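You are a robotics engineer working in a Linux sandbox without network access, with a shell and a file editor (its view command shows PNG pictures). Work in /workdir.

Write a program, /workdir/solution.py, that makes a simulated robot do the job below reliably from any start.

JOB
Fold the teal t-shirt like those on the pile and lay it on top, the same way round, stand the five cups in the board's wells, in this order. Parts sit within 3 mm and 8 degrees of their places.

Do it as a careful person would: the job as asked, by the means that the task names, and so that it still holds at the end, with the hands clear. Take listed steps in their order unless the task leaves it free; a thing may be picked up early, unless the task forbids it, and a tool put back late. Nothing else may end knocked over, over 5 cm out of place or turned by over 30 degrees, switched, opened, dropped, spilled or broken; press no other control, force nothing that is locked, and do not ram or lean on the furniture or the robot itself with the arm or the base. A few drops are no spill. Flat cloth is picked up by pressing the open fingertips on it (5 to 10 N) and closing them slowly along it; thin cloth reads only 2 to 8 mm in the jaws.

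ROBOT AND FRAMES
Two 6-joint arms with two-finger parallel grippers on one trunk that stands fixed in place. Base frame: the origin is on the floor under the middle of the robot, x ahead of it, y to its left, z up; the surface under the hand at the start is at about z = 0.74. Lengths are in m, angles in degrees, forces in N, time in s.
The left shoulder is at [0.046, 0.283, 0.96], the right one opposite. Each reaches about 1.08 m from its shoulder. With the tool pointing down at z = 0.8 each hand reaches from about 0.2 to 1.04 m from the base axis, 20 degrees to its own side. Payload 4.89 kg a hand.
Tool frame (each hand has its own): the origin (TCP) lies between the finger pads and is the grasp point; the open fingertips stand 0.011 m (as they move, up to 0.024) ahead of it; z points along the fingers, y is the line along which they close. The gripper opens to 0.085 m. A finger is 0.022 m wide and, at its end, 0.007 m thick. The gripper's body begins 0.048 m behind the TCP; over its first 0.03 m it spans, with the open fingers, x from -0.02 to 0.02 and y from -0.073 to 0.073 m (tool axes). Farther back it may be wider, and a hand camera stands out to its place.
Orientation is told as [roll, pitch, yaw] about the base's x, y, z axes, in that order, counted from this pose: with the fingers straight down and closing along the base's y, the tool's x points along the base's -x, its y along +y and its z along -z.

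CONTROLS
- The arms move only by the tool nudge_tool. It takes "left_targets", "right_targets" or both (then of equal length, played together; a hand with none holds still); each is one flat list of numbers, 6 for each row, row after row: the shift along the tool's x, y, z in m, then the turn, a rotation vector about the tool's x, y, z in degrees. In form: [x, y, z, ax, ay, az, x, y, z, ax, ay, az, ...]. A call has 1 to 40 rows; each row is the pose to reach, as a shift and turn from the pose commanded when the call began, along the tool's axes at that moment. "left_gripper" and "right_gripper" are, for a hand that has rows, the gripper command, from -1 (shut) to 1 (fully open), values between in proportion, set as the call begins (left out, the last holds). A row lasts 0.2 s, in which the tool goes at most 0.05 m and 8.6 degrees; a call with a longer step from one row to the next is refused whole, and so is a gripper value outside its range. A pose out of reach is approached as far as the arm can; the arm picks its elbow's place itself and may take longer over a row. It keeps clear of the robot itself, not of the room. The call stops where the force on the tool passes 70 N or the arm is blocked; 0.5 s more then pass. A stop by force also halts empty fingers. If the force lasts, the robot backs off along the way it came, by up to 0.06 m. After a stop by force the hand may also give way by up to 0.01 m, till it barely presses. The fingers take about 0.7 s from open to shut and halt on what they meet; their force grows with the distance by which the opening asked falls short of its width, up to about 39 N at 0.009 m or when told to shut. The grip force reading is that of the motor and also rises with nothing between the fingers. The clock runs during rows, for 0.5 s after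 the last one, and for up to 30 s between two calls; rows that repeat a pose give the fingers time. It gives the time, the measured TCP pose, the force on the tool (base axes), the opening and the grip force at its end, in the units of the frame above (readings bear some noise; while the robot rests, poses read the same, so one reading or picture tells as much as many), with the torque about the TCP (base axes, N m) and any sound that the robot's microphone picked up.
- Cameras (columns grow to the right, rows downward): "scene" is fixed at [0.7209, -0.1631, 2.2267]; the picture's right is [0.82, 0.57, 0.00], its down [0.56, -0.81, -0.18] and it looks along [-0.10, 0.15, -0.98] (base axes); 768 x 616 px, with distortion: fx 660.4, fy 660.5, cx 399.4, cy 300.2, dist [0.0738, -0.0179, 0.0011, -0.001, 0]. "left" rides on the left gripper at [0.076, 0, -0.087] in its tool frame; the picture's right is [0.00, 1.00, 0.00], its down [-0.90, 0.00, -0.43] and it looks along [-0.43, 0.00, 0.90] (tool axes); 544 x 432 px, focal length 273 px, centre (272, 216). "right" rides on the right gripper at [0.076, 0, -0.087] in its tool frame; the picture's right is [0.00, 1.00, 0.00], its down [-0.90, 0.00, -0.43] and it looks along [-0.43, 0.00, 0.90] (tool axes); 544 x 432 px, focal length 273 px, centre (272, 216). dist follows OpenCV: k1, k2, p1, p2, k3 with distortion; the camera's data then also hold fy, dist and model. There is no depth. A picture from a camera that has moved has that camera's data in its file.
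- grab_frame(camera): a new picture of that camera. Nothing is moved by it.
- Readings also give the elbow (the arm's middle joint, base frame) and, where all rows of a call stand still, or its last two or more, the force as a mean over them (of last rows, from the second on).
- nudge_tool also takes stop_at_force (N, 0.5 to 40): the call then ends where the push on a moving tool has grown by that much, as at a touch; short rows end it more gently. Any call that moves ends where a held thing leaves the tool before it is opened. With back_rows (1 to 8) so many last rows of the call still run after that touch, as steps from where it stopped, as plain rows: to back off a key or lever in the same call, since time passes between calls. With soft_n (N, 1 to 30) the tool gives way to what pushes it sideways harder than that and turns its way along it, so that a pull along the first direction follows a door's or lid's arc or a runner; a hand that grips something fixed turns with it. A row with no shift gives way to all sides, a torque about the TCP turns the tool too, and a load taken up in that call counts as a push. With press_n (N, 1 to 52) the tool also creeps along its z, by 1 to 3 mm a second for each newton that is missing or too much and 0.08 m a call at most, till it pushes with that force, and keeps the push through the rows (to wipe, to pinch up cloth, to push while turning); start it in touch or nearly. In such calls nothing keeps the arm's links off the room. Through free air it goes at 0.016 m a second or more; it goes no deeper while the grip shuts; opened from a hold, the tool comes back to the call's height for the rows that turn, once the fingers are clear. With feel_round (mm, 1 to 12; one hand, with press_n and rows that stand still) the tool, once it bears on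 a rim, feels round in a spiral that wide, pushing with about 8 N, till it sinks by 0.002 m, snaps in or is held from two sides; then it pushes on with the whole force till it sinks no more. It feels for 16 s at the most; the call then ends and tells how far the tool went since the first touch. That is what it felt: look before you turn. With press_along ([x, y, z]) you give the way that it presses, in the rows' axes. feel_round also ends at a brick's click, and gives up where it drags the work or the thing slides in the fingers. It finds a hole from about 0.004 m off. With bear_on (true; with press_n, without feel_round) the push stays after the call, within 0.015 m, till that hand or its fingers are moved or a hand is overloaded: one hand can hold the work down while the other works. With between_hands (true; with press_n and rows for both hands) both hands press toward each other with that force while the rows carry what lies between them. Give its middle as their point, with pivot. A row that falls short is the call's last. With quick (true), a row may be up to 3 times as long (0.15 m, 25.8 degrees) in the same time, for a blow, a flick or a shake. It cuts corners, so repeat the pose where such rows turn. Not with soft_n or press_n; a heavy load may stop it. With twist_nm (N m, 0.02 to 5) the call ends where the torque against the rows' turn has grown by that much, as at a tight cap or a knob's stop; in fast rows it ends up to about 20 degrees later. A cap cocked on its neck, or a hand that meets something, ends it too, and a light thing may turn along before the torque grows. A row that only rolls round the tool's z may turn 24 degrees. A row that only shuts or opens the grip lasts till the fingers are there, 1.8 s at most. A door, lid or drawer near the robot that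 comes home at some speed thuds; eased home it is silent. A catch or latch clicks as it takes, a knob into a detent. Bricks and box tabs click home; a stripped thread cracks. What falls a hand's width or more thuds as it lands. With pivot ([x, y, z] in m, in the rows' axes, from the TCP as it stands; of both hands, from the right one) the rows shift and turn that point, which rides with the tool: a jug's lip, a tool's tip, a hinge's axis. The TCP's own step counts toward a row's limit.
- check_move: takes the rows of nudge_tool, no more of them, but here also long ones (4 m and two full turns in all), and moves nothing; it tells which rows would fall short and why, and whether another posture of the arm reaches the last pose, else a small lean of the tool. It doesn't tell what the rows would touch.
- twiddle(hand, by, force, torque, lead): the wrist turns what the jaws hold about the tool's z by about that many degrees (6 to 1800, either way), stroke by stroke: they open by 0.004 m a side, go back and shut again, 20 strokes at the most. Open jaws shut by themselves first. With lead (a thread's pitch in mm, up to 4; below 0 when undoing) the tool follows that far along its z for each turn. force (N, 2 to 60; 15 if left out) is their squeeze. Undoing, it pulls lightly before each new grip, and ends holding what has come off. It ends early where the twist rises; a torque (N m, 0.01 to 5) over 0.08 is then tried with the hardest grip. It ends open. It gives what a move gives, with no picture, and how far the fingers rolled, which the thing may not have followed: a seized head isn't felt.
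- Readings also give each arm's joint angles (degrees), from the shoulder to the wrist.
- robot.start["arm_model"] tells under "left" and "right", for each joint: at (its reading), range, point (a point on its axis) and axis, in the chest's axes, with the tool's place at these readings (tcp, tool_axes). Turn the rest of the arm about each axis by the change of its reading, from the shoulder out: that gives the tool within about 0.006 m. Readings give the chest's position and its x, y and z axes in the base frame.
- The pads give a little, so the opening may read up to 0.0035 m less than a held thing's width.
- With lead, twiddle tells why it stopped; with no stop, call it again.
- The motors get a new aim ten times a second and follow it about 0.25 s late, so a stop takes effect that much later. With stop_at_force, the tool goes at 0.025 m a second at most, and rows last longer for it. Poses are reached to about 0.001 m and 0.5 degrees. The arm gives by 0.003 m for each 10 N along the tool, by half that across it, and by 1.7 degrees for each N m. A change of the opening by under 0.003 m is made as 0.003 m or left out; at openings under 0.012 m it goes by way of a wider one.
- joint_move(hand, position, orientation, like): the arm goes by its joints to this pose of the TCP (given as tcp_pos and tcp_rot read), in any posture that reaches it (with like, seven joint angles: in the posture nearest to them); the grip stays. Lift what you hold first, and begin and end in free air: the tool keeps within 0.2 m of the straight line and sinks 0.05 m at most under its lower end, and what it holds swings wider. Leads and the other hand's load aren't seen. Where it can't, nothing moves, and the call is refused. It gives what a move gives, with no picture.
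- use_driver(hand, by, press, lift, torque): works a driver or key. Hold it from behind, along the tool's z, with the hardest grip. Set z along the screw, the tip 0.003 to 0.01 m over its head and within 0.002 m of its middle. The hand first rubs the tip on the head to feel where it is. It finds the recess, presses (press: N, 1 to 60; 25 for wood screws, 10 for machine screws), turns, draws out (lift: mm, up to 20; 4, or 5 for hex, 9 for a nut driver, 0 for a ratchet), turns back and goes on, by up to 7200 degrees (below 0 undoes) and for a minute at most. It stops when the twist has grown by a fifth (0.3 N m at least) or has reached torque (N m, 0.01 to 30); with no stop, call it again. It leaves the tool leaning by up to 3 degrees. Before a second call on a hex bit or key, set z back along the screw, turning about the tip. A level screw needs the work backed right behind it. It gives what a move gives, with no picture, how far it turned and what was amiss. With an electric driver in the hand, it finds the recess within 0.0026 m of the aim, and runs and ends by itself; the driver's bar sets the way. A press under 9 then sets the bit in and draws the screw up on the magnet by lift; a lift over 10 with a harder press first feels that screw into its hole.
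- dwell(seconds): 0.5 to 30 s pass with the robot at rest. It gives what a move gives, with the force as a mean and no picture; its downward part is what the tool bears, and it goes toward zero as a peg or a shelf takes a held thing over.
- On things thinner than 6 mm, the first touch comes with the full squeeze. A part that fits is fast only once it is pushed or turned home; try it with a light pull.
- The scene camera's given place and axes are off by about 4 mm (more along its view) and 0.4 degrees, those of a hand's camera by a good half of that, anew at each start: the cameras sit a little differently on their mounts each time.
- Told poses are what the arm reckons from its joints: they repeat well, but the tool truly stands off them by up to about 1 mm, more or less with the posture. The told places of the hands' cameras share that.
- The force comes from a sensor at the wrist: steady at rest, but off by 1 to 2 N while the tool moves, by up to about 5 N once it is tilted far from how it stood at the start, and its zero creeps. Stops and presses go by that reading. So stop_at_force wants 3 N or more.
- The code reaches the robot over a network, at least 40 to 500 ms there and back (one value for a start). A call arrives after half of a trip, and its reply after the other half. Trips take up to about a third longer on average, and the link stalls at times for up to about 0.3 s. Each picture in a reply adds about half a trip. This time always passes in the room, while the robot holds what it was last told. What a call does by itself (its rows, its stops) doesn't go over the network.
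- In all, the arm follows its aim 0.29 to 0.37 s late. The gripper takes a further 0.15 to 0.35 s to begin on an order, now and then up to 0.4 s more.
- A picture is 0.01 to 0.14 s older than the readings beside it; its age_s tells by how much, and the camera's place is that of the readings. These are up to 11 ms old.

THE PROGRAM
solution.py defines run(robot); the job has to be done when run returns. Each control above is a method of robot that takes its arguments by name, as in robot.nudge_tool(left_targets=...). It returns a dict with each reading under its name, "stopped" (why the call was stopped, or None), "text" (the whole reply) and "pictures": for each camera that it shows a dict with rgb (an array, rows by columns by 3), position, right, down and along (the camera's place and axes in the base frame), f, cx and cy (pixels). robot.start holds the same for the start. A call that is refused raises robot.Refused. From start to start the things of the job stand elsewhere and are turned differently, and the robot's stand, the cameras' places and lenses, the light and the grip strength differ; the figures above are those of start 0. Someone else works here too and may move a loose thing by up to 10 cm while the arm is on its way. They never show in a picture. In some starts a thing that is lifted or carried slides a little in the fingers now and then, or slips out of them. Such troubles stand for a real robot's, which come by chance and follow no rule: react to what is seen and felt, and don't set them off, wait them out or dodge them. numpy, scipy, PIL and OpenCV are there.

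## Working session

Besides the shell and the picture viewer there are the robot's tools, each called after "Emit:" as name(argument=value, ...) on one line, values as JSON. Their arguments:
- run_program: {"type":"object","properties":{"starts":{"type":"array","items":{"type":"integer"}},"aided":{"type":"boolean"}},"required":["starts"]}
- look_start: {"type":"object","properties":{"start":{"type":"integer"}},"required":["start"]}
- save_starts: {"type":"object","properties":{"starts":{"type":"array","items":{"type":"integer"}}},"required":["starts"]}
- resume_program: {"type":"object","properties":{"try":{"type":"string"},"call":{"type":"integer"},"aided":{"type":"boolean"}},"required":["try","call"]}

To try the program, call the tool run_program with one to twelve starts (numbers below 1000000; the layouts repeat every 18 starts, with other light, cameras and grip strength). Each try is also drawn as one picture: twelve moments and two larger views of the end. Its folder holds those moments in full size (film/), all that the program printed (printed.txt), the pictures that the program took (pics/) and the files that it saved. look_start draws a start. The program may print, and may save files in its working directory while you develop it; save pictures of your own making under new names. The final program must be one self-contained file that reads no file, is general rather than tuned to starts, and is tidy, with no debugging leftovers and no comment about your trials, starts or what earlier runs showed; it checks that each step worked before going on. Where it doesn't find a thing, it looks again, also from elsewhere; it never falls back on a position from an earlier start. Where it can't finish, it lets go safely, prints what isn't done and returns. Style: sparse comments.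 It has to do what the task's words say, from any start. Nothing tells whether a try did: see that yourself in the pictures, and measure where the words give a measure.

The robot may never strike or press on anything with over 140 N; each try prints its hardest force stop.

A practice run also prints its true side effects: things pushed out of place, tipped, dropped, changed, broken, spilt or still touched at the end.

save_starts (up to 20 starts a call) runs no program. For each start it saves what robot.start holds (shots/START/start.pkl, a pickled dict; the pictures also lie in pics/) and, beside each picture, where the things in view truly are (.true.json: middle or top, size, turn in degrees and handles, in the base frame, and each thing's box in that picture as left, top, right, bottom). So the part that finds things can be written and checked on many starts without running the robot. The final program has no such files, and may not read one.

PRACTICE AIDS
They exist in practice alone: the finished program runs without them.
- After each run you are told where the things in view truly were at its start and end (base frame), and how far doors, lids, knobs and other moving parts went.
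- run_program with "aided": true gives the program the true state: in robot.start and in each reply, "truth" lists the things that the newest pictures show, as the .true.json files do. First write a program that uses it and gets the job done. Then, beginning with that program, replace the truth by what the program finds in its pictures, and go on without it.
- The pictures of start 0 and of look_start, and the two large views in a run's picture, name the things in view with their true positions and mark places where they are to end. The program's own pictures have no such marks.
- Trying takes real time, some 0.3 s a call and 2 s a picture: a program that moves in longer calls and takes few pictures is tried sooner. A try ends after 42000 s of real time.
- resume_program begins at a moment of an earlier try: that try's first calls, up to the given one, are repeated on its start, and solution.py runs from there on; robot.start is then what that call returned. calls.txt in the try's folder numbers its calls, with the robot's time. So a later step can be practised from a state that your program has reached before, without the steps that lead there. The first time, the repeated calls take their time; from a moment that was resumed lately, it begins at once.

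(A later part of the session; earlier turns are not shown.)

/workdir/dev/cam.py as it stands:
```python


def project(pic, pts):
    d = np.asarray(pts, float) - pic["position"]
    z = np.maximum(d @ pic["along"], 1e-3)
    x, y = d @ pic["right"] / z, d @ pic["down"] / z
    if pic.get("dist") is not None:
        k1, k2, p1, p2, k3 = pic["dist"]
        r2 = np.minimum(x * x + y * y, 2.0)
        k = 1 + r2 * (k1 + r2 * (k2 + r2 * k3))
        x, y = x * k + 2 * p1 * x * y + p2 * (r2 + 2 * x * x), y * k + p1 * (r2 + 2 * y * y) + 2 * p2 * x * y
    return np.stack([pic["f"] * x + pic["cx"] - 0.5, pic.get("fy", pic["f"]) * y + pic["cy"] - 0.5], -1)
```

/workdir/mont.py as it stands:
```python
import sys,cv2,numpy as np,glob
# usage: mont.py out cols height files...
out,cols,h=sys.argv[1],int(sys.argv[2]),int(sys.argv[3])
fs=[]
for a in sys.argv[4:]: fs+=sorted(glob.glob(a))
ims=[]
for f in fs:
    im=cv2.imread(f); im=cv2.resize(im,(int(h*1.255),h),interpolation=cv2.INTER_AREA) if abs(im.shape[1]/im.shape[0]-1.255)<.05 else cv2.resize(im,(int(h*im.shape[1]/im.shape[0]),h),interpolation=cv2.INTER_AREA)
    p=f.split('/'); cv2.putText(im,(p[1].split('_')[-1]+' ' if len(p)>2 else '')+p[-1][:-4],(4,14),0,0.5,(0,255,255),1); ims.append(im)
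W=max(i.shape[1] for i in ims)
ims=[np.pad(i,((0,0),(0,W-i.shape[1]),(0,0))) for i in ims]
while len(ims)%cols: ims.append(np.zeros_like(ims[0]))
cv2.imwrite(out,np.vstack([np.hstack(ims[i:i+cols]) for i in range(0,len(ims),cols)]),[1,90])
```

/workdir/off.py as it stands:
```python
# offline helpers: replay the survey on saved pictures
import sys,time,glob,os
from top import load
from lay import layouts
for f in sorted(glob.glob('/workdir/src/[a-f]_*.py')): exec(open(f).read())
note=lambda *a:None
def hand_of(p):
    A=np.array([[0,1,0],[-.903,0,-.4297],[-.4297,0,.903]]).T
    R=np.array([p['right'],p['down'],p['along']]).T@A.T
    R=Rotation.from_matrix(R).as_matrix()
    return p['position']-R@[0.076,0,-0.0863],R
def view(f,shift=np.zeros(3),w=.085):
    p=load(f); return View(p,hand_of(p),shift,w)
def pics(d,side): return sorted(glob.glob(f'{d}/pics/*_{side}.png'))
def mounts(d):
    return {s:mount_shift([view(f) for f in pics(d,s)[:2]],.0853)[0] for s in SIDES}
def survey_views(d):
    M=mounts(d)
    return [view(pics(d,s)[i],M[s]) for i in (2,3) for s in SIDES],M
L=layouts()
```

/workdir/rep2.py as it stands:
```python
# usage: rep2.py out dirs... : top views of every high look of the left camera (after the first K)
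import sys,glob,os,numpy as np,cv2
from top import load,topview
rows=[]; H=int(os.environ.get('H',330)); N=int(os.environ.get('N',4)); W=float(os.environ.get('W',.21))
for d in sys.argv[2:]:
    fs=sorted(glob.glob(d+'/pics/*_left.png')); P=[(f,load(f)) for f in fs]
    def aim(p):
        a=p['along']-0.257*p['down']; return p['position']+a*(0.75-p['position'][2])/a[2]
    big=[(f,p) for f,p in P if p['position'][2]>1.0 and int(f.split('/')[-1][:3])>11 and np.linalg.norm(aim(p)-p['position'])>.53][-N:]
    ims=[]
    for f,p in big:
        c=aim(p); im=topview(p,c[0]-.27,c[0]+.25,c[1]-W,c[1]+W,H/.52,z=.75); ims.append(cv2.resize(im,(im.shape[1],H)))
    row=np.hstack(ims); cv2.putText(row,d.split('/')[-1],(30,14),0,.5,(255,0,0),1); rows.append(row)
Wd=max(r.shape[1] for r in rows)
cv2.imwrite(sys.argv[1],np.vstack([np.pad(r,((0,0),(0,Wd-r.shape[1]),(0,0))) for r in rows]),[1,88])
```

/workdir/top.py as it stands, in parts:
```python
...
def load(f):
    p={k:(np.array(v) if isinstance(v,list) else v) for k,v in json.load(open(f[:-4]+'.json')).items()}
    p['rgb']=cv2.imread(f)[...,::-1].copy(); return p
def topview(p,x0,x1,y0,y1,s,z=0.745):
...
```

Emit:
run_program(starts=[209,217,218,222,223,224,225,226,228,230,231,233], aided=true)

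```text
start 209: the program ran to its end; ended at 557 s after 293 calls; force stops 0; side effects: none; picture: runs/033_start209/film.png
truly, at the start (base frame, m): teal t-shirt middle [0.784, 0.15, 0.742], its own corners (two of the hem, then the upper outer ends) [[1.016, 0.316, 0.742], [1.015, -0.017, 0.742], [0.669, -0.103, 0.743], [0.669, 0.402, 0.743]], the middle of its top edge [0.581, 0.15, 0.742], 100% lying open; prize board middle [0.865, 0.461, 0.75], turned -93.0 degrees; prize cup middle [0.612, -0.347, 0.771], turned 14.0 degrees; prize cup middle [0.659, -0.251, 0.771], turned 86.0 degrees; prize cup middle [0.623, -0.085, 0.771], turned -12.0 degrees; prize cup middle [0.671, -0.383, 0.771], turned -135.0 degrees; prize cup middle [0.568, -0.124, 0.771], turned -5.0 degrees; folded teal t-shirt middle [0.823, -0.224, 0.771], turned -90.0 degrees; folded teal t-shirt middle [0.818, -0.23, 0.75], turned -93.0 degrees
truly, at the end (base frame, m): teal t-shirt middle [0.809, -0.226, 0.795], its own corners (two of the hem, then the upper outer ends) [[0.884, -0.199, 0.8], [0.889, -0.262, 0.793], [0.833, -0.287, 0.806], [0.86, -0.183, 0.806]], the middle of its top edge [0.921, -0.236, 0.783], 29% lying open; prize board middle [0.865, 0.461, 0.75], turned -93.0 degrees; prize cup middle [0.813, 0.463, 0.785], turned -3.0 degrees; prize cup middle [0.864, 0.46, 0.785], turned 86.0 degrees; prize cup middle [0.917, 0.459, 0.785], turned -3.0 degrees; prize cup middle [0.762, 0.467, 0.785], turned -94.0 degrees; prize cup middle [0.969, 0.455, 0.785], turned -3.0 degrees; folded teal t-shirt middle [0.823, -0.224, 0.771], turned -90.0 degrees; folded teal t-shirt middle [0.818, -0.23, 0.75], turned -93.0 degrees
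[548s 4282w] board [] [0.73, 0.7, 0.66, 0.65, 0.74]
0.817

start 217: the program ran to its end; ended at 611 s after 294 calls; force stops 0; side effects: none; picture: runs/033_start217/film.png
truly, at the start (base frame, m): teal t-shirt middle [0.684, 0.0, 0.742], its own corners (two of the hem, then the upper outer ends) [[0.916, 0.166, 0.742], [0.915, -0.167, 0.742], [0.569, -0.253, 0.743], [0.569, 0.252, 0.743]], the middle of its top edge [0.481, 0.0, 0.742], 100% lying open; prize board middle [0.714, 0.39, 0.75], turned -142.0 degrees; prize cup middle [0.494, -0.275, 0.771], turned -141.0 degrees; prize cup middle [0.628, -0.385, 0.771], turned 145.0 degrees; prize cup middle [0.54, -0.357, 0.771], turned -99.0 degrees; prize cup middle [0.583, -0.543, 0.771], turned -109.0 degrees; prize cup middle [0.547, -0.48, 0.771], turned -103.0 degrees; folded teal t-shirt middle [0.807, -0.363, 0.771], turned -77.0 degrees; folded teal t-shirt middle [0.803, -0.37, 0.75], turned -79.0 degrees
truly, at the end (base frame, m): teal t-shirt middle [0.794, -0.361, 0.796], its own corners (two of the hem, then the upper outer ends) [[0.869, -0.325, 0.795], [0.865, -0.394, 0.789], [0.874, -0.389, 0.806], [0.812, -0.323, 0.816]], the middle of its top edge [0.898, -0.327, 0.783], 29% lying open; prize board middle [0.715, 0.39, 0.75], turned -142.0 degrees; prize cup middle [0.714, 0.389, 0.785], turned 128.0 degrees; prize cup middle [0.65, 0.472, 0.785], turned 128.0 degrees; prize cup middle [0.779, 0.309, 0.785], turned -143.0 degrees; prize cup middle [0.683, 0.431, 0.785], turned -142.0 degrees; prize cup middle [0.747, 0.349, 0.785], turned -141.0 degrees; folded teal t-shirt middle [0.802, -0.357, 0.771], turned -76.0 degrees; folded teal t-shirt middle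 [0.799, -0.36, 0.75], turned -78.0 degrees
[601s 4344w] board [] [0.82, 0.79, 0.72, 0.53, 0.42]
0.821

start 218: the program ran to its end; ended at 824 s after 493 calls; force stops 0; side effects: none; picture: runs/033_start218/film.png
truly, at the start (base frame, m): teal t-shirt middle [0.834, 0.0, 0.742], its own corners (two of the hem, then the upper outer ends) [[1.066, 0.166, 0.742], [1.065, -0.167, 0.742], [0.719, -0.253, 0.743], [0.719, 0.252, 0.743]], the middle of its top edge [0.631, 0.0, 0.742], 100% lying open; prize board middle [0.794, 0.436, 0.75], turned 35.0 degrees; prize cup middle [0.636, -0.365, 0.771], turned -117.0 degrees; prize cup middle [0.726, -0.456, 0.771], turned 159.0 degrees; prize cup middle [0.778, -0.526, 0.771], turned -95.0 degrees; prize cup middle [0.811, -0.323, 0.771], turned -117.0 degrees; prize cup middle [0.849, -0.201, 0.771], turned 105.0 degrees
truly, at the end (base frame, m): teal t-shirt middle [0.963, -0.356, 0.796], its own corners (two of the hem, then the upper outer ends) [[1.029, -0.32, 0.791], [1.038, -0.38, 0.793], [1.041, -0.392, 0.809], [1.027, -0.3, 0.805]], the middle of its top edge [1.07, -0.34, 0.783], 29% lying open; prize board middle [0.855, 0.475, 0.75], turned 30.0 degrees; prize cup middle [0.856, 0.475, 0.785], turned -150.0 degrees; prize cup middle [0.804, 0.566, 0.785], turned 120.0 degrees; prize cup middle [0.88, 0.43, 0.785], turned 119.0 degrees; prize cup middle [0.829, 0.521, 0.785], turned -61.0 degrees; prize cup middle [0.906, 0.384, 0.785], turned 30.0 degrees; folded teal t-shirt middle [0.98, -0.349, 0.771], turned -81.0 degrees; folded teal t-shirt middle [0.975, -0.346, 0.75], turned -80.0 degrees
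[456s 4213w] a cup slipped in the fingers 0.0288 0.0477 None
[468s 4230w] cups [[0.64, -0.37, 65.49, 0.0], [0.74, 0.34, 38.8, 0.0], [0.78, -0.39, 62.51, 0.0], [0.73, -0.46, 68.99, 0.0]]
[616s 4377w] gone 0.49573170731707317
[616s 4377w] the board is no longer where it was 0.03 0.0477 None
[633s 4399w] cups [[0.73, 0.38, 33.59, 0.0], [0.73, -0.46, 69.25, 0.0], [0.83, 0.46, 31.62, 0.0], [0.85, 0.41, 33.52, 0.0], [0.8
[661s 4423w] a cup slipped in the fingers 0.0292 0.0483 None
[671s 4438w] cups [[0.72, 0.44, 30.78, 0.0], [0.73, -0.46, 64.8, 0.0]]
[698s 4464w] gone 0.6473214285714286
[698s 4464w] the board is no longer where it was 0.03 0.0483 None
[714s 4485w] cups [[0.74, 0.4, 34.9, 0.0], [0.73, -0.46, 71.49, 0.0], [0.86, 0.48, 29.52, 0.0], [0.91, 0.39, 29.97, 0.0], [0.89,
[818s 4590w] board [] [0.66, 0.81, 0.67, 0.64, 0.71]
0.817

start 222: the program ran to its end; ended at 575 s after 340 calls; force stops 0; side effects: none; picture: runs/033_start222/film.png
truly, at the start (base frame, m): teal t-shirt middle [0.784, 0.0, 0.742], its own corners (two of the hem, then the upper outer ends) [[1.016, 0.166, 0.742], [1.015, -0.167, 0.742], [0.669, -0.253, 0.743], [0.669, 0.252, 0.743]], the middle of its top edge [0.581, 0.0, 0.742], 100% lying open; prize board middle [0.776, 0.404, 0.75], turned -47.0 degrees; prize cup middle [0.576, -0.291, 0.771], turned 149.0 degrees; prize cup middle [0.565, -0.362, 0.771], turned -77.0 degrees; prize cup middle [0.611, -0.485, 0.771], turned 120.0 degrees; prize cup middle [0.623, -0.361, 0.771], turned -108.0 degrees; prize cup middle [0.564, -0.429, 0.771], turned -89.0 degrees
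truly, at the end (base frame, m): teal t-shirt middle [0.943, -0.362, 0.795], its own corners (two of the hem, then the upper outer ends) [[1.014, -0.339, 0.791], [1.015, -0.397, 0.784], [1.015, -0.358, 0.803], [0.988, -0.281, 0.8]], the middle of its top edge [1.059, -0.354, 0.783], 30% lying open; prize board middle [0.776, 0.404, 0.75], turned -47.0 degrees; prize cup middle [0.814, 0.439, 0.785], turned -137.0 degrees; prize cup middle [0.737, 0.369, 0.785], turned -47.0 degrees; prize cup middle [0.775, 0.404, 0.785], turned 132.0 degrees; prize cup middle [0.852, 0.475, 0.785], turned -49.0 degrees; prize cup middle [0.7, 0.334, 0.785], turned -47.0 degrees; folded teal t-shirt middle [0.957, -0.353, 0.771], turned -83.0 degrees; folded teal t-shirt middle [0.952, -0.353, 0.75], turned -83.0 degrees
[568s 4044w] board [] [0.67, 0.57, 0.66, 0.67, 0.69]
0.814

start 223: the program ran to its end; ended at 843 s after 526 calls; force stops 0; side effects: none; picture: runs/033_start223/film.png
truly, at the start (base frame, m): teal t-shirt middle [0.834, 0.1, 0.742], its own corners (two of the hem, then the upper outer ends) [[1.065, 0.267, 0.742], [1.065, -0.066, 0.742], [0.719, -0.152, 0.743], [0.719, 0.352, 0.743]], the middle of its top edge [0.631, 0.1, 0.742], 100% lying open; prize board middle [0.853, 0.529, 0.75], turned 69.0 degrees; prize cup middle [0.701, -0.217, 0.771], turned -168.0 degrees; prize cup middle [0.623, -0.328, 0.771], turned -61.0 degrees; prize cup middle [0.726, -0.307, 0.771], turned -147.0 degrees; prize cup middle [0.68, -0.15, 0.771], turned 133.0 degrees; prize cup middle [0.646, -0.216, 0.771], turned -173.0 degrees
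truly, at the end (base frame, m): teal t-shirt middle [0.694, -0.036, 0.748], its own corners (two of the hem, then the upper outer ends) [[0.863, 0.125, 0.742], [0.873, -0.154, 0.753], [0.721, -0.013, 0.77], [0.579, -0.062, 0.754]], the middle of its top edge [0.593, -0.121, 0.747], 46% lying open; prize board middle [0.852, 0.529, 0.75], turned 69.0 degrees; prize cup middle [0.666, -0.077, 0.761], turned -137.0 degrees; prize cup middle [0.852, 0.529, 0.785], turned -111.0 degrees; prize cup middle [0.949, 0.492, 0.785], turned 159.0 degrees; prize cup middle [0.901, 0.51, 0.785], turned 69.0 degrees; prize cup middle [0.803, 0.547, 0.785], turned -111.0 degrees; folded teal t-shirt middle [0.928, -0.238, 0.771], turned -89.0 degrees; folded teal t-shirt middle [0.923, -0.244, 0.75], turned -91.0 degrees
[56s 792w] high carry
[72s 1132w] change [0.51] None
[89s 1477w] MISSED [0.0, 0.0025] [2.9, 8.0]
[108s 1993w] MISSED [0.0, 0.004] [2.1, 8.8]
[125s 2370w] MISSED [0.0, 0.0032] [1.7, 8.9]
[130s 2491w] TROUBLE the shirt's sides are not folded in
[142s 2503w] unseen [ 0.647 -0.214  7.581  0.   ] None
[142s 2503w] a cup is no longer where it was 0.048 0.048 None
[161s 2539w] cups [[0.62, -0.33, 30.23, 0.0], [0.68, -0.38, 41.28, 0.0], [0.73, -0.31, 66.4, 0.0]]
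[342s 3135w] no loose cup is in sight 0.0853 0.0853 None
[360s 3171w] cups [[0.66, -0.16, 98.32, 1.0]]
[437s 3374w] a cup was lost on its way 0.02 0.048 stopped in row 13 (left hand): the held thing left the tool; the commanded pose is now the measured one
[455s 3407w] cups [[0.76, 0.35, 3.39, 1.0]]
[476s 3426w] a cup was lost on its way 0.02 0.048 stopped in row 7 (left hand): the held thing left the tool; the commanded pose is now the measured one
[494s 3460w] cups [[0.76, 0.27, 49.6, 1.0]]
[505s 3470w] unseen [ 0.761  0.272 49.599  1.   ] [ 0.776  0.286 33.166  0.   ]
[505s 3470w] a cup is no longer where it was 0.048 0.048 None
[522s 3503w] cups [[0.76, 0.27, 49.34, 1.0]]
[543s 3522w] unseen [ 0.759  0.272 47.788  1.   ] [ 0.773  0.28  20.43   0.   ]
[543s 3522w] a cup is no longer where it was 0.048 0.048 None
[559s 3555w] cups [[0.76, 0.27, 49.06, 1.0]]
[644s 3774w] no loose cup is in sight 0.0853 0.0853 None
[660s 3805w] cups []
[669s 3813w] no loose cup is in sight 0.0853 0.0853 None
[684s 3843w] cups []
[693s 3850w] no loose cup is in sight 0.0853 0.0853 None
[709s 3880w] cups []
[718s 3888w] no loose cup is in sight 0.0853 0.0853 None
[732s 3918w] cups []
[741s 3925w] no loose cup is in sight 0.0853 0.0853 None
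[756s 3955w] cups []
[765s 3962w] no loose cup is in sight 0.0853 0.0853 None
[781s 3994w] cups []
[790s 4001w] no loose cup is in sight 0.0853 0.0853 None
[806s 4034w] cups []
[814s 4040w] no loose cup is in sight 0.0853 0.0853 None
[831s 4072w] cups []
[831s 4072w] TROUBLE not every well holds a cup
0.786

start 224: the program ran to its end; ended at 546 s after 332 calls; force stops 0; side effects: none; picture: runs/033_start224/film.png
truly, at the start (base frame, m): teal t-shirt middle [0.784, 0.0, 0.742], its own corners (two of the hem, then the upper outer ends) [[1.016, 0.166, 0.742], [1.015, -0.167, 0.742], [0.669, -0.253, 0.743], [0.669, 0.252, 0.743]], the middle of its top edge [0.581, 0.0, 0.742], 100% lying open; prize board middle [0.725, 0.406, 0.75], turned -151.0 degrees; prize cup middle [0.584, -0.248, 0.771], turned -170.0 degrees; prize cup middle [0.698, -0.472, 0.771], turned -135.0 degrees; prize cup middle [0.58, -0.332, 0.771], turned -172.0 degrees; prize cup middle [0.682, -0.558, 0.771], turned -84.0 degrees; prize cup middle [0.602, -0.455, 0.771], turned -138.0 degrees; folded teal t-shirt middle [0.909, -0.338, 0.771], turned -77.0 degrees; folded teal t-shirt middle [0.905, -0.345, 0.75], turned -79.0 degrees
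truly, at the end (base frame, m): teal t-shirt middle [0.891, -0.339, 0.795], its own corners (two of the hem, then the upper outer ends) [[0.944, -0.28, 0.79], [0.956, -0.388, 0.794], [0.941, -0.369, 0.811], [0.926, -0.267, 0.81]], the middle of its top edge [1.011, -0.31, 0.783], 31% lying open; prize board middle [0.725, 0.406, 0.75], turned -151.0 degrees; prize cup middle [0.776, 0.314, 0.785], turned 118.0 degrees; prize cup middle [0.676, 0.496, 0.785], turned 119.0 degrees; prize cup middle [0.751, 0.36, 0.785], turned 119.0 degrees; prize cup middle [0.725, 0.406, 0.785], turned -62.0 degrees; prize cup middle [0.701, 0.451, 0.785], turned 118.0 degrees; folded teal t-shirt middle [0.91, -0.329, 0.771], turned -77.0 degrees; folded teal t-shirt middle [0.905, -0.332, 0.75], turned -78.0 degrees
[52s 646w] MISSED [0.0] [9.2]
[405s 4051w] tap 2 True 0.0 -0.3 3.7
[408s 4055w] tap 2 True 0.0 0.7 3.7
[538s 4188w] board [] [0.2, 0.26, 0.65, 0.43, 0.63]
0.82

start 225: the program ran to its end; ended at 590 s after 346 calls; force stops 0; side effects: none; picture: runs/033_start225/film.png
truly, at the start (base frame, m): teal t-shirt middle [0.834, 0.0, 0.742], its own corners (two of the hem, then the upper outer ends) [[1.066, 0.166, 0.742], [1.065, -0.167, 0.742], [0.719, -0.253, 0.743], [0.719, 0.252, 0.743]], the middle of its top edge [0.631, 0.0, 0.742], 100% lying open; prize board middle [0.77, 0.364, 0.75], turned -82.0 degrees; prize cup middle [0.691, -0.348, 0.771], turned -95.0 degrees; prize cup middle [0.765, -0.346, 0.771], turned -140.0 degrees; prize cup middle [0.632, -0.304, 0.771], turned 161.0 degrees; prize cup middle [0.656, -0.508, 0.771], turned -165.0 degrees; prize cup middle [0.712, -0.452, 0.771], turned 139.0 degrees
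truly, at the end (base frame, m): teal t-shirt middle [0.995, -0.303, 0.796], its own corners (two of the hem, then the upper outer ends) [[1.046, -0.235, 0.794], [1.055, -0.283, 0.793], [1.064, -0.329, 0.806], [1.038, -0.283, 0.798]], the middle of its top edge [1.096, -0.263, 0.783], 28% lying open; prize board middle [0.77, 0.364, 0.75], turned -82.0 degrees; prize cup middle [0.872, 0.379, 0.785], turned -82.0 degrees; prize cup middle [0.718, 0.356, 0.785], turned -171.0 degrees; prize cup middle [0.821, 0.372, 0.785], turned -171.0 degrees; prize cup middle [0.769, 0.364, 0.785], turned -172.0 degrees; prize cup middle [0.667, 0.35, 0.785], turned -172.0 degrees; folded teal t-shirt middle [1.012, -0.291, 0.771], turned -65.0 degrees; folded teal t-shirt middle [1.008, -0.294, 0.75], turned -66.0 degrees
[535s 4036w] a cup was lost on its way 0.048 0.02 stopped in row 15 (right hand): the held thing left the tool; the commanded pose is now the measured one
[542s 4048w] cups [[0.7, -0.18, 59.57, 0.0]]
[584s 4089w] board [] [0.29, 0.67, 0.61, 0.6, 0.52]
0.817

start 226: the program ran to its end; ended at 799 s after 373 calls; force stops 0; side effects: none; picture: runs/033_start226/film.png
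truly, at the start (base frame, m): teal t-shirt middle [0.834, 0.0, 0.742], its own corners (two of the hem, then the upper outer ends) [[1.066, 0.166, 0.742], [1.065, -0.167, 0.742], [0.719, -0.253, 0.743], [0.719, 0.252, 0.743]], the middle of its top edge [0.631, 0.0, 0.742], 100% lying open; prize board middle [0.74, 0.323, 0.75], turned 80.0 degrees; prize cup middle [0.667, -0.425, 0.771], turned 104.0 degrees; prize cup middle [0.791, -0.259, 0.771], turned 129.0 degrees; prize cup middle [0.756, -0.326, 0.771], turned -58.0 degrees; prize cup middle [0.731, -0.393, 0.771], turned 120.0 degrees; prize cup middle [0.703, -0.533, 0.771], turned 61.0 degrees; folded teal t-shirt middle [0.963, -0.337, 0.771], turned -82.0 degrees; folded teal t-shirt middle [0.958, -0.344, 0.75], turned -85.0 degrees
truly, at the end (base frame, m): teal t-shirt middle [0.952, -0.333, 0.795], its own corners (two of the hem, then the upper outer ends) [[1.004, -0.304, 0.794], [1.029, -0.353, 0.792], [1.026, -0.332, 0.802], [1.013, -0.278, 0.805]], the middle of its top edge [1.068, -0.322, 0.783], 29% lying open; prize board middle [0.74, 0.323, 0.75], turned 80.0 degrees; prize cup middle [0.842, 0.304, 0.785], turned 80.0 degrees; prize cup middle [0.792, 0.314, 0.785], turned 80.0 degrees; prize cup middle [0.74, 0.323, 0.785], turned -100.0 degrees; prize cup middle [0.688, 0.332, 0.785], turned 80.0 degrees; prize cup middle [0.637, 0.341, 0.785], turned 80.0 degrees; folded teal t-shirt middle [0.97, -0.333, 0.771], turned -80.0 degrees; folded teal t-shirt middle [0.964, -0.333, 0.75], turned -81.0 degrees
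[790s 4925w] board [] [0.82, 0.82, 0.71, 0.71, 0.75]
0.817

start 228: the program ran to its end; ended at 516 s after 306 calls; force stops 0; side effects: none; picture: runs/033_start228/film.png
truly, at the start (base frame, m): teal t-shirt middle [0.834, 0.05, 0.742], its own corners (two of the hem, then the upper outer ends) [[1.066, 0.216, 0.742], [1.065, -0.117, 0.742], [0.719, -0.203, 0.743], [0.719, 0.302, 0.743]], the middle of its top edge [0.631, 0.05, 0.742], 100% lying open; prize board middle [0.77, 0.452, 0.75], turned 106.0 degrees; prize cup middle [0.622, -0.333, 0.771], turned -151.0 degrees; prize cup middle [0.635, -0.404, 0.771], turned -166.0 degrees; prize cup middle [0.701, -0.475, 0.771], turned 112.0 degrees; prize cup middle [0.678, -0.303, 0.771], turned 93.0 degrees; prize cup middle [0.641, -0.218, 0.771], turned 16.0 degrees; folded teal t-shirt middle [0.887, -0.34, 0.771], turned -98.0 degrees; folded teal t-shirt middle [0.881, -0.345, 0.75], turned -100.0 degrees
truly, at the end (base frame, m): teal t-shirt middle [0.863, -0.331, 0.794], its own corners (two of the hem, then the upper outer ends) [[0.95, -0.275, 0.786], [0.934, -0.362, 0.79], [0.927, -0.378, 0.802], [0.914, -0.284, 0.808]], the middle of its top edge [0.973, -0.339, 0.783], 30% lying open; prize board middle [0.77, 0.452, 0.75], turned 106.0 degrees; prize cup middle [0.72, 0.438, 0.785], turned -164.0 degrees; prize cup middle [0.67, 0.424, 0.785], turned -164.0 degrees; prize cup middle [0.77, 0.452, 0.785], turned 106.0 degrees; prize cup middle [0.821, 0.467, 0.785], turned 106.0 degrees; prize cup middle [0.87, 0.48, 0.785], turned 15.0 degrees; folded teal t-shirt middle [0.883, -0.333, 0.771], turned -95.0 degrees; folded teal t-shirt middle [0.877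, -0.334, 0.75], turned -96.0 degrees
[509s 4061w] board [] [0.75, 0.66, 0.7, 0.74, 0.61]
0.815

start 230: the program ran to its end; ended at 641 s after 383 calls; force stops 0; side effects: none; picture: runs/033_start230/film.png
truly, at the start (base frame, m): teal t-shirt middle [0.834, -0.05, 0.742], its own corners (two of the hem, then the upper outer ends) [[1.066, 0.116, 0.742], [1.065, -0.217, 0.742], [0.719, -0.303, 0.743], [0.719, 0.202, 0.743]], the middle of its top edge [0.631, -0.05, 0.742], 100% lying open; prize board middle [0.825, 0.417, 0.75], turned -136.0 degrees; prize cup middle [0.609, -0.536, 0.771], turned -117.0 degrees; prize cup middle [0.635, -0.357, 0.771], turned -172.0 degrees; prize cup middle [0.751, -0.486, 0.771], turned -144.0 degrees; prize cup middle [0.669, -0.548, 0.771], turned -170.0 degrees; prize cup middle [0.712, -0.405, 0.771], turned -97.0 degrees
truly, at the end (base frame, m): teal t-shirt middle [0.912, -0.392, 0.793], its own corners (two of the hem, then the upper outer ends) [[0.969, -0.401, 0.79], [0.961, -0.445, 0.788], [0.972, -0.469, 0.803], [0.971, -0.366, 0.796]], the middle of its top edge [1.033, -0.416, 0.783], 33% lying open; prize board middle [0.826, 0.416, 0.75], turned -135.0 degrees; prize cup middle [0.789, 0.452, 0.785], turned -135.0 degrees; prize cup middle [0.899, 0.341, 0.785], turned 134.0 degrees; prize cup middle [0.752, 0.49, 0.785], turned 135.0 degrees; prize cup middle [0.826, 0.415, 0.785], turned 135.0 degrees; prize cup middle [0.862, 0.379, 0.785], turned -135.0 degrees; folded teal t-shirt middle [0.925, -0.404, 0.771], turned -106.0 degrees; folded teal t-shirt middle [0.922, -0.4, 0.75], turned -106.0 degrees
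[635s 5167w] board [] [0.71, 0.47, 0.6, 0.34, 0.59]
0.817

start 231: the program ran to its end; ended at 630 s after 352 calls; force stops 0; side effects: none; picture: runs/033_start231/film.png
truly, at the start (base frame, m): teal t-shirt middle [0.784, 0.0, 0.742], its own corners (two of the hem, then the upper outer ends) [[1.016, 0.166, 0.742], [1.015, -0.167, 0.742], [0.669, -0.253, 0.743], [0.669, 0.252, 0.743]], the middle of its top edge [0.581, 0.0, 0.742], 100% lying open; prize board middle [0.721, 0.438, 0.75], turned -148.0 degrees; prize cup middle [0.58, -0.315, 0.771], turned 79.0 degrees; prize cup middle [0.677, -0.311, 0.771], turned -143.0 degrees; prize cup middle [0.578, -0.396, 0.771], turned -75.0 degrees; prize cup middle [0.657, -0.463, 0.771], turned -136.0 degrees; prize cup middle [0.585, -0.471, 0.771], turned -57.0 degrees
truly, at the end (base frame, m): teal t-shirt middle [0.884, -0.374, 0.795], its own corners (two of the hem, then the upper outer ends) [[0.941, -0.302, 0.795], [0.956, -0.371, 0.79], [0.928, -0.393, 0.804], [0.895, -0.314, 0.808]], the middle of its top edge [0.987, -0.33, 0.783], 30% lying open; prize board middle [0.721, 0.438, 0.75], turned -148.0 degrees; prize cup middle [0.692, 0.483, 0.785], turned 32.0 degrees; prize cup middle [0.777, 0.351, 0.785], turned 123.0 degrees; prize cup middle [0.721, 0.438, 0.785], turned -58.0 degrees; prize cup middle [0.665, 0.526, 0.785], turned 123.0 degrees; prize cup middle [0.749, 0.395, 0.785], turned -148.0 degrees; folded teal t-shirt middle [0.899, -0.364, 0.771], turned -68.0 degrees; folded teal t-shirt middle [0.895, -0.368, 0.75], turned -69.0 degrees
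[63s 809w] LOST [0.0003] None
[380s 4417w] high carry
[622s 4667w] board [] [0.74, 0.68, 0.79, 0.76, 0.68]
0.815

start 233: the program ran to its end; ended at 623 s after 350 calls; force stops 0; side effects: none; picture: runs/033_start233/film.png
truly, at the start (base frame, m): teal t-shirt middle [0.679, -0.026, 0.742], its own corners (two of the hem, then the upper outer ends) [[0.911, 0.139, 0.742], [0.91, -0.194, 0.742], [0.563, -0.278, 0.743], [0.565, 0.227, 0.743]], the middle of its top edge [0.476, -0.025, 0.742], 100% lying open; prize board middle [0.585, 0.277, 0.75], turned -83.0 degrees; prize cup middle [0.612, -0.532, 0.771], turned 125.0 degrees; prize cup middle [0.616, -0.341, 0.771], turned 124.0 degrees; prize cup middle [0.515, -0.282, 0.771], turned -70.0 degrees; prize cup middle [0.482, -0.542, 0.771], turned -41.0 degrees; prize cup middle [0.507, -0.446, 0.771], turned -126.0 degrees; folded teal t-shirt middle [0.81, -0.392, 0.771], turned -81.0 degrees; folded teal t-shirt middle [0.805, -0.398, 0.75], turned -84.0 degrees
truly, at the end (base frame, m): teal t-shirt middle [0.8, -0.385, 0.795], its own corners (two of the hem, then the upper outer ends) [[0.869, -0.332, 0.8], [0.878, -0.431, 0.794], [0.876, -0.412, 0.801], [0.863, -0.331, 0.809]], the middle of its top edge [0.909, -0.363, 0.783], 29% lying open; prize board middle [0.586, 0.277, 0.75], turned -83.0 degrees; prize cup middle [0.535, 0.271, 0.785], turned 97.0 degrees; prize cup middle [0.638, 0.284, 0.785], turned -172.0 degrees; prize cup middle [0.689, 0.291, 0.785], turned -83.0 degrees; prize cup middle [0.482, 0.264, 0.785], turned 8.0 degrees; prize cup middle [0.585, 0.277, 0.785], turned -83.0 degrees; folded teal t-shirt middle [0.811, -0.385, 0.771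], turned -81.0 degrees; folded teal t-shirt middle [0.806, -0.388, 0.75], turned -82.0 degrees
[323s 3684w] a cup slipped in the fingers 0.0288 0.0482 None
[335s 3701w] cups [[0.64, 0.19, 71.41, 0.0], [0.51, -0.45, 54.82, 0.0], [0.48, -0.54, 48.96, 0.0], [0.62, -0.53, 33.48, 0.0]]
[453s 3821w] a cup was lost on its way 0.0479 0.0205 stopped in row 21 (right hand): the held thing left the tool; the commanded pose is now the measured one
[462s 3834w] cups [[0.53, -0.08, 27.05, 0.0], [0.49, -0.54, 48.96, 0.0]]
[557s 3929w] a cup slipped in the fingers 0.0284 0.049 None
[571s 3948w] cups [[0.58, 0.18, 77.95, 0.0]]
[615s 3990w] board [] [0.68, 0.75, 0.55, 0.61, 0.69]
0.818
```

```bash
cd /workdir; cut -c1-75 runs/033_start223/notes.txt | head -22; H=260 N=12 W=.33 python3 rep2.py v/a.jpg runs/033_start223; python3 -c "
import cv2,numpy as np
a=cv2.imread('v/a.jpg');w=330*4;print(a.shape)
pad=lambda i:np.pad(i[:,:w],((0,0),(0,max(0,w-i.shape[1])),(0,0)))
cv2.imwrite('v/r33.jpg',np.vstack([pad(a),pad(a[:,w:])]))"; H=250 N=1 python3 rep.py v/a.jpg runs/033_start{209,217,218,222,224,225}; H=250 N=1 python3 rep.py v/b.jpg runs/033_start{226,228,230,231,233}; grep -h overhang runs/033*/notes.txt | tr '\n' ' '
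```

```text
f [0.633 0.098 0.505] 0.71 0.748
f [0.587 0.099 0.656] 0.62 0.759
f [ 0.589  0.117 -0.879] 0.71 0.77
high carry
change [0.51] None
f [ 0.535 -0.194 20.769] 0.55 0.808
w 1 [[0.287, 0.213], [0.24, 0.176]] 0.808
MISSED [0.0, 0.0025] [2.9, 8.0]
f [ 0.53  -0.188 21.556] 0.3 0.809
w 1 [[0.338, 0.271], [0.223, 0.176]] 0.809
MISSED [0.0, 0.004] [2.1, 8.8]
f [ 0.53  -0.191 21.767] 0.74 0.809
w 1 [[0.334, 0.269], [0.236, 0.176]] 0.809
MISSED [0.0, 0.0032] [1.7, 8.9]
f [ 0.529 -0.195 22.146] 0.78 0.809
w 1 [[0.328, 0.266], [0.24, 0.176]] 0.809
TROUBLE the shirt's sides are not folded in
unseen [ 0.647 -0.214  7.581  0.   ] None
a cup is no longer where it was 0.048 0.048 None
cups [[0.62, -0.33, 30.23, 0.0], [0.68, -0.38, 41.28, 0.0], [0.73, -0.31, 6
no loose cup is in sight 0.0853 0.0853 None
cups [[0.66, -0.16, 98.32, 1.0]]
(260, 3959, 3)
overhang 0.019 overhang 0.012 overhang 0.009 overhang 0.016 overhang 0.01 overhang 0.009 overhang 0.012 overhang 0.009 overhang 0.016 overhang 0.01 overhang 0.009 
```

View /workdir/v/r33.jpg

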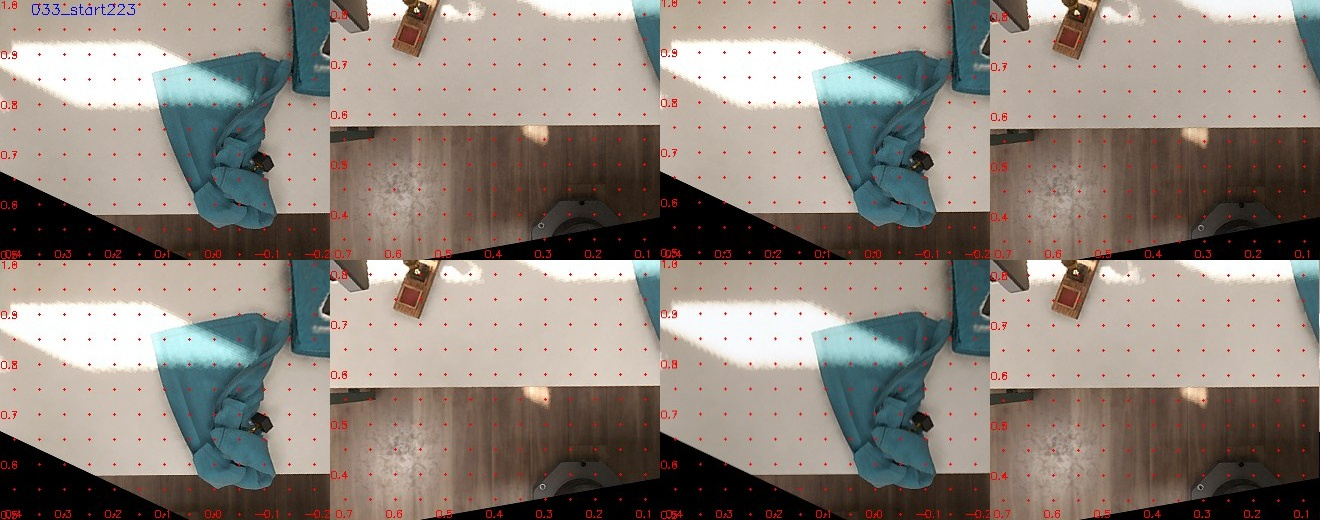

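```bash
cd /workdir && ls runs/033_start223/pics | grep png | head -24 | tr '\n' ' '; sed -n 22,62p runs/033_start223/calls.txt | awk '{printf "%s:%s%s ",$1,$2,substr($4,1,1)}'; ls runs/033_start223/film | head -4; python3 mont.py v/m.jpg 4 280 $(ls runs/033_start223/pics/*.png | sed -n 13,20p)
```

```text
000_left.png 000_right.png 000_scene.png 002_left.png 003_right.png 005_left.png 006_right.png 008_left.png 009_right.png 013_left.png 016_left.png 017_right.png 025_left.png 028_left.png 040_left.png 044_right.png 064_right.png 067_left.png 071_right.png 072_left.png 083_left.png 087_right.png 088_left.png 100_left.png 22:23.6n 23:24.8n 24:24.9g 25:25.9n 26:26.8n 27:32.4n 28:35.0n 29:36.7n 30:38.1n 31:39.3n 32:41.0n 33:41.0g 34:43.2n 35:44.2n 36:44.3g 37:45.5n 38:48.7n 39:54.5n 40:55.8n 41:57.0n 42:59.0n 43:60.3n 44:62.3n 45:65.5n 46:66.9n 47:68.0n 48:68.8n 49:70.4n 50:71.6n 51:71.6g 52:72.7n 53:74.7n 54:74.8g 55:77.0n 56:78.2n 57:78.3g 58:78.4g 59:79.4n 60:80.3n 61:82.2n 62:83.4n 00_0s.png
01_32s.png
02_66s.png
03_89s.png
```

View /workdir/v/m.jpg

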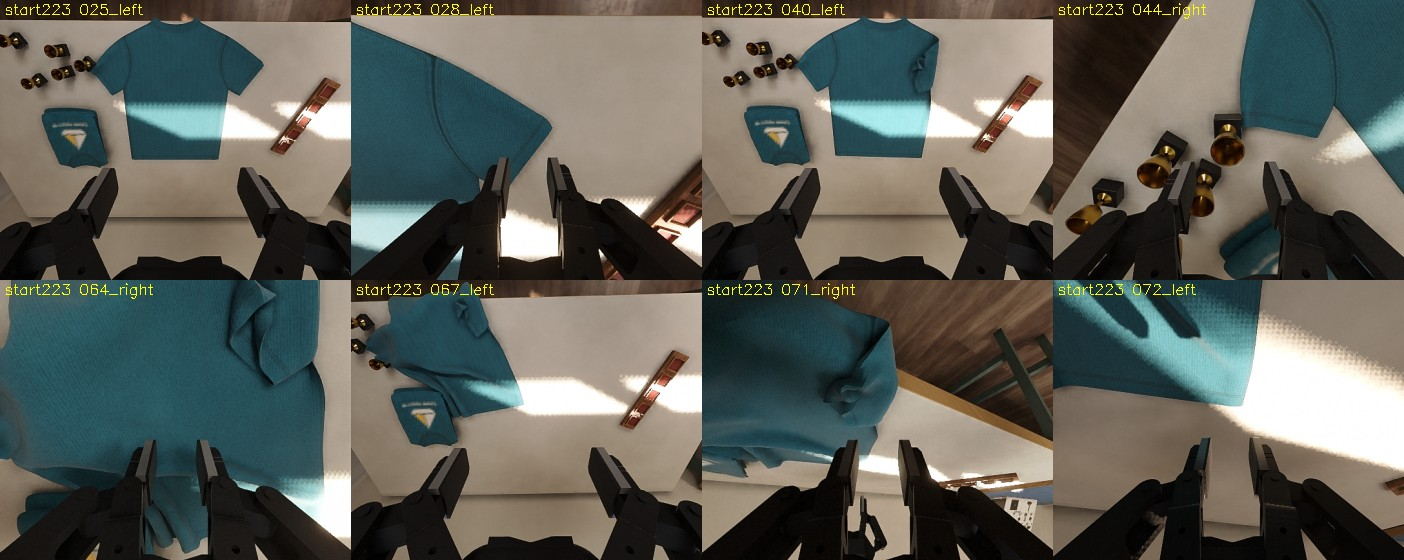

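```bash
cd /workdir; python3 -c "
import cv2,numpy as np
a=cv2.imread('v/a.jpg');b=cv2.imread('v/b.jpg');b=np.pad(b,((0,a.shape[0]-b.shape[0]),(0,0),(0,0)))
im=np.hstack([a,b]);cv2.imwrite('v/r33.jpg',cv2.resize(im,None,fx=.8,fy=.8,interpolation=cv2.INTER_AREA));print(im.shape)"; for d in runs/033*; do echo "${d: -3} $(grep -E '^(strip|package)' $d/notes.txt | sed -e 's/.*\]//' | tr '\n' '|')"; done
```

```text
(1500, 1956, 3)
209  0.432 0.193 0.77| 0.224 0.202 0.776| 0.224 0.204|
217  0.433 0.183 0.768| 0.23 0.182 0.778| 0.23 0.183|
218  0.434 0.184 0.773| 0.23 0.182 0.779| 0.23 0.184|
222  0.436 0.181 0.769| 0.229 0.185 0.775| 0.231 0.183|
223 
224  0.438 0.184 0.769| 0.244 0.195 0.777| 0.243 0.194|
225  0.435 0.177 0.778| 0.216 0.185 0.784| 0.218 0.186|
226  0.433 0.184 0.768| 0.228 0.187 0.777| 0.228 0.188|
228  0.436 0.197 0.773| 0.225 0.207 0.776| 0.226 0.206|
230  0.437 0.191 0.766| 0.241 0.201 0.777| 0.24 0.2|
231  0.435 0.182 0.768| 0.223 0.184 0.778| 0.223 0.186|
233  0.434 0.178 0.767| 0.224 0.183 0.775| 0.225 0.185|
```

View /workdir/v/r33.jpg

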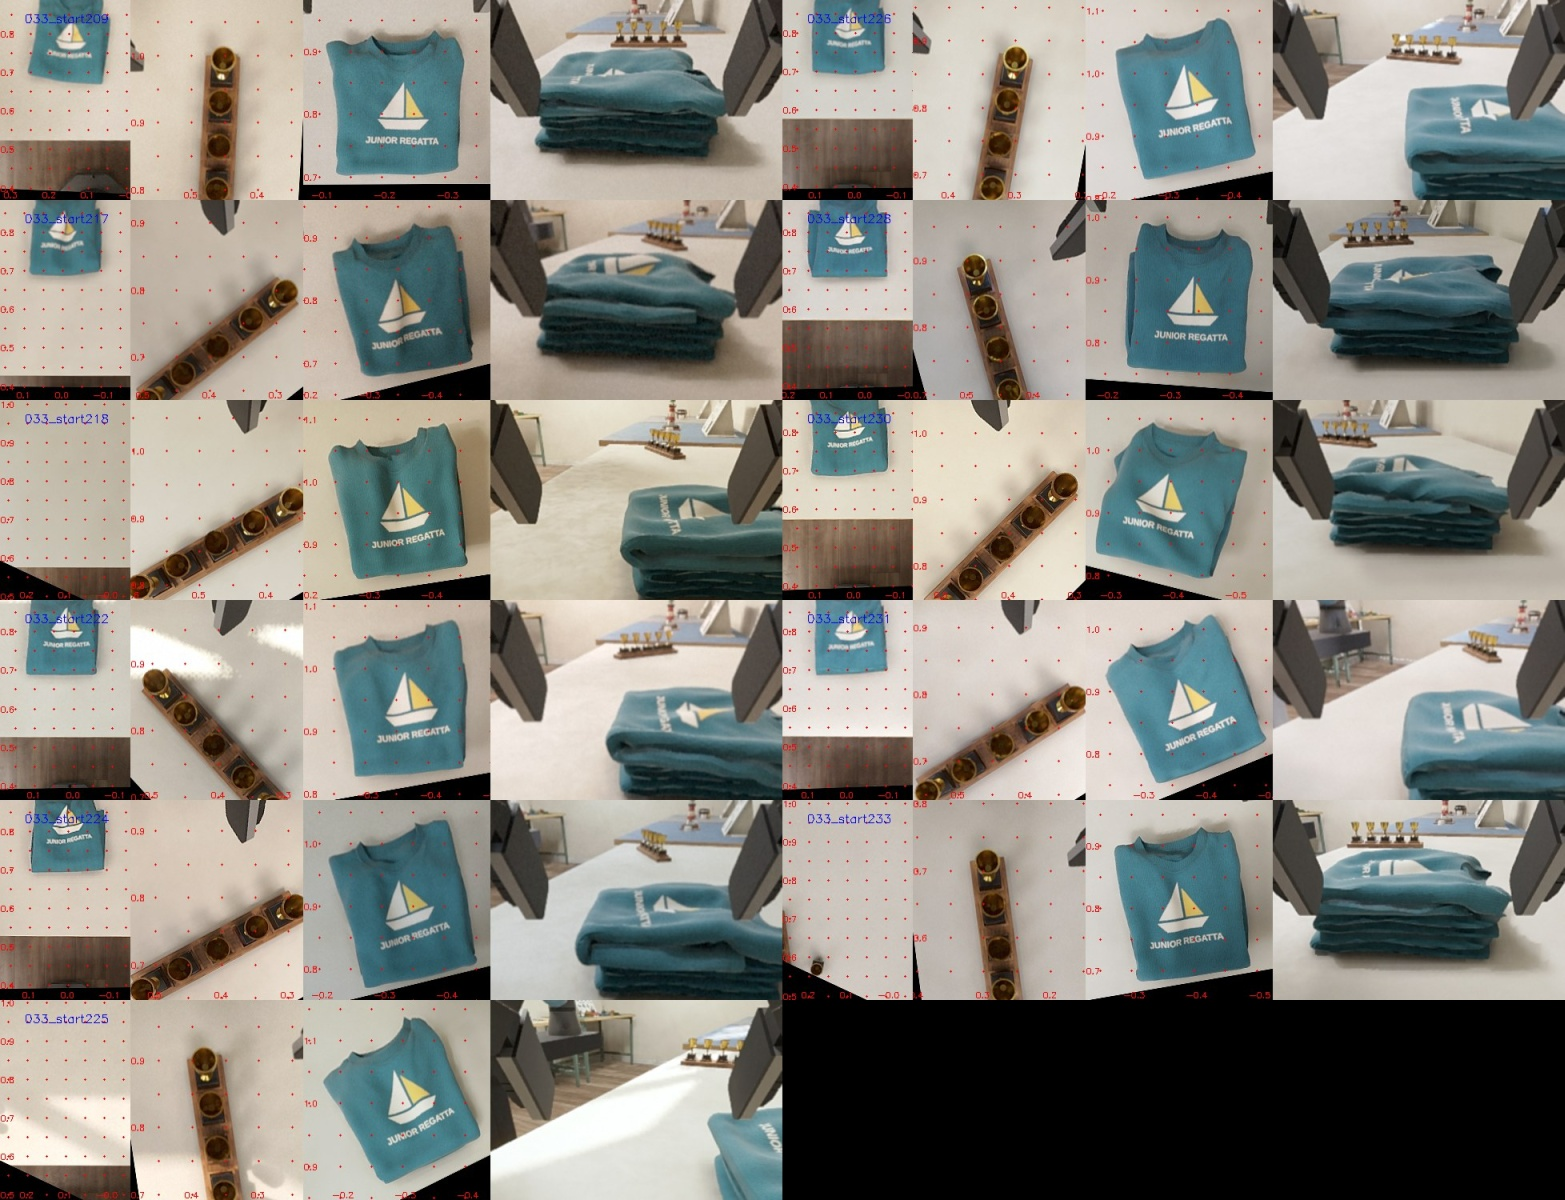

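```bash
cd /workdir && for d in runs/033_start{209,217,218,222,224,225,226,228,230,231,233}; do echo "${d: -3} $(grep -E '^(w|strip|f )' $d/notes.txt | tail -8 | sed -e 's/[][,]/ /g' -e 's/0\.\([0-9]\)/.\1/g' -e 's/  */ /g' | awk '/^strip/{print "S",$3,$4;next}/^f/{print "f",$3,$4;next}{print $3,$4,$5,$6}' | tr '\n' '|')"; done; cat > t23.py <<'E'
from off import *
from top import topview
rows=[]
for d in sys.argv[1:]:
    big=[]
    for f in pics(d,'left'):
        p=load(f); a=p['along']-0.257*p['down']; c=p['position']+a*(0.75-p['position'][2])/a[2]
        if int(f.split('/')[-1][:3])>11 and np.linalg.norm(c-p['position'])>.53 and p['position'][2]>1 and abs(c[1])<.25: big.append((p,c))
    rows.append(np.hstack([topview(p,c[0]-.23,c[0]+.29,c[1]-.14,c[1]+.14,600,z=.75)[:311,:167] for p,c in big[-3:]]))
cv2.imwrite('v/m.jpg',np.hstack(rows))
E
python3 t23.py runs/033_start{230,228,209}
```

```text
209 .302 .242 .324 .256|f .168 -.766|.244 .241 .24 .254|.244 .162 .24 .174|f .166 -.281|.178 .162 .182 .175|S .164 -2.318|S .158 -3.938|
217 .33 .243 .324 .253|f .009 .339|.24 .242 .24 .251|.24 .162 .24 .176|f .003 -.141|.172 .162 .174 .176|S -.004 -.618|S -.007 -.958|
218 .316 .242 .324 .254|f .035 1.814|.241 .239 .249 .254|.241 .162 .249 .176|f .033 .795|.172 .162 .174 .176|S .027 .996|S .022 1.391|
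222 .318 .243 .324 .253|f .013 1.721|.255 .241 .257 .251|.255 .162 .257 .176|f .01 1.252|.174 .162 .172 .176|S .019 .794|S .029 -1.215|
224 .336 .256 .326 .253|f .008 .584|.254 .255 .266 .253|.254 .162 .266 .176|f .014 -1.74|.171 .162 .183 .176|S .006 .83|S -0. 2.462|
225 .334 .241 .324 .254|f .03 1.642|.249 .24 .253 .252|.249 .162 .253 .176|f .033 -.602|.172 .162 .166 .176|S .036 -.245|S .028 2.673|
226 .324 .244 .324 .252|f .013 3.039|.255 .243 .247 .252|.255 .162 .247 .176|f .011 2.654|.177 .162 .179 .176|S .018 .491|S .022 -.515|
228 .322 .25 .326 .255|f .057 .879|.248 .248 .266 .253|.248 .162 .266 .176|f .054 .016|.17 .162 .194 .176|S .047 1.136|S .051 -.631|
230 .265 .226 .256 .252|f 5.000e-03 5.642e+00|.238 .223 .258 .252|.238 .162 .258 .176|f .011 2.706|.18 .162 .178 .176|S .017 2.202|S .013 3.907|
231 .314 .233 .327 .255|f -.005 1.895|.24 .231 .251 .252|.24 .162 .251 .176|f -.006 1.861|.177 .162 .17 .176|S -.005 2.045|S -.008 2.833|
233 .326 .244 .326 .253|f -.017 .483|.246 .244 .246 .252|.246 .162 .246 .176|f -.023 .253|.17 .162 .168 .176|S -.024 -.206|S -.038 3.845|
```

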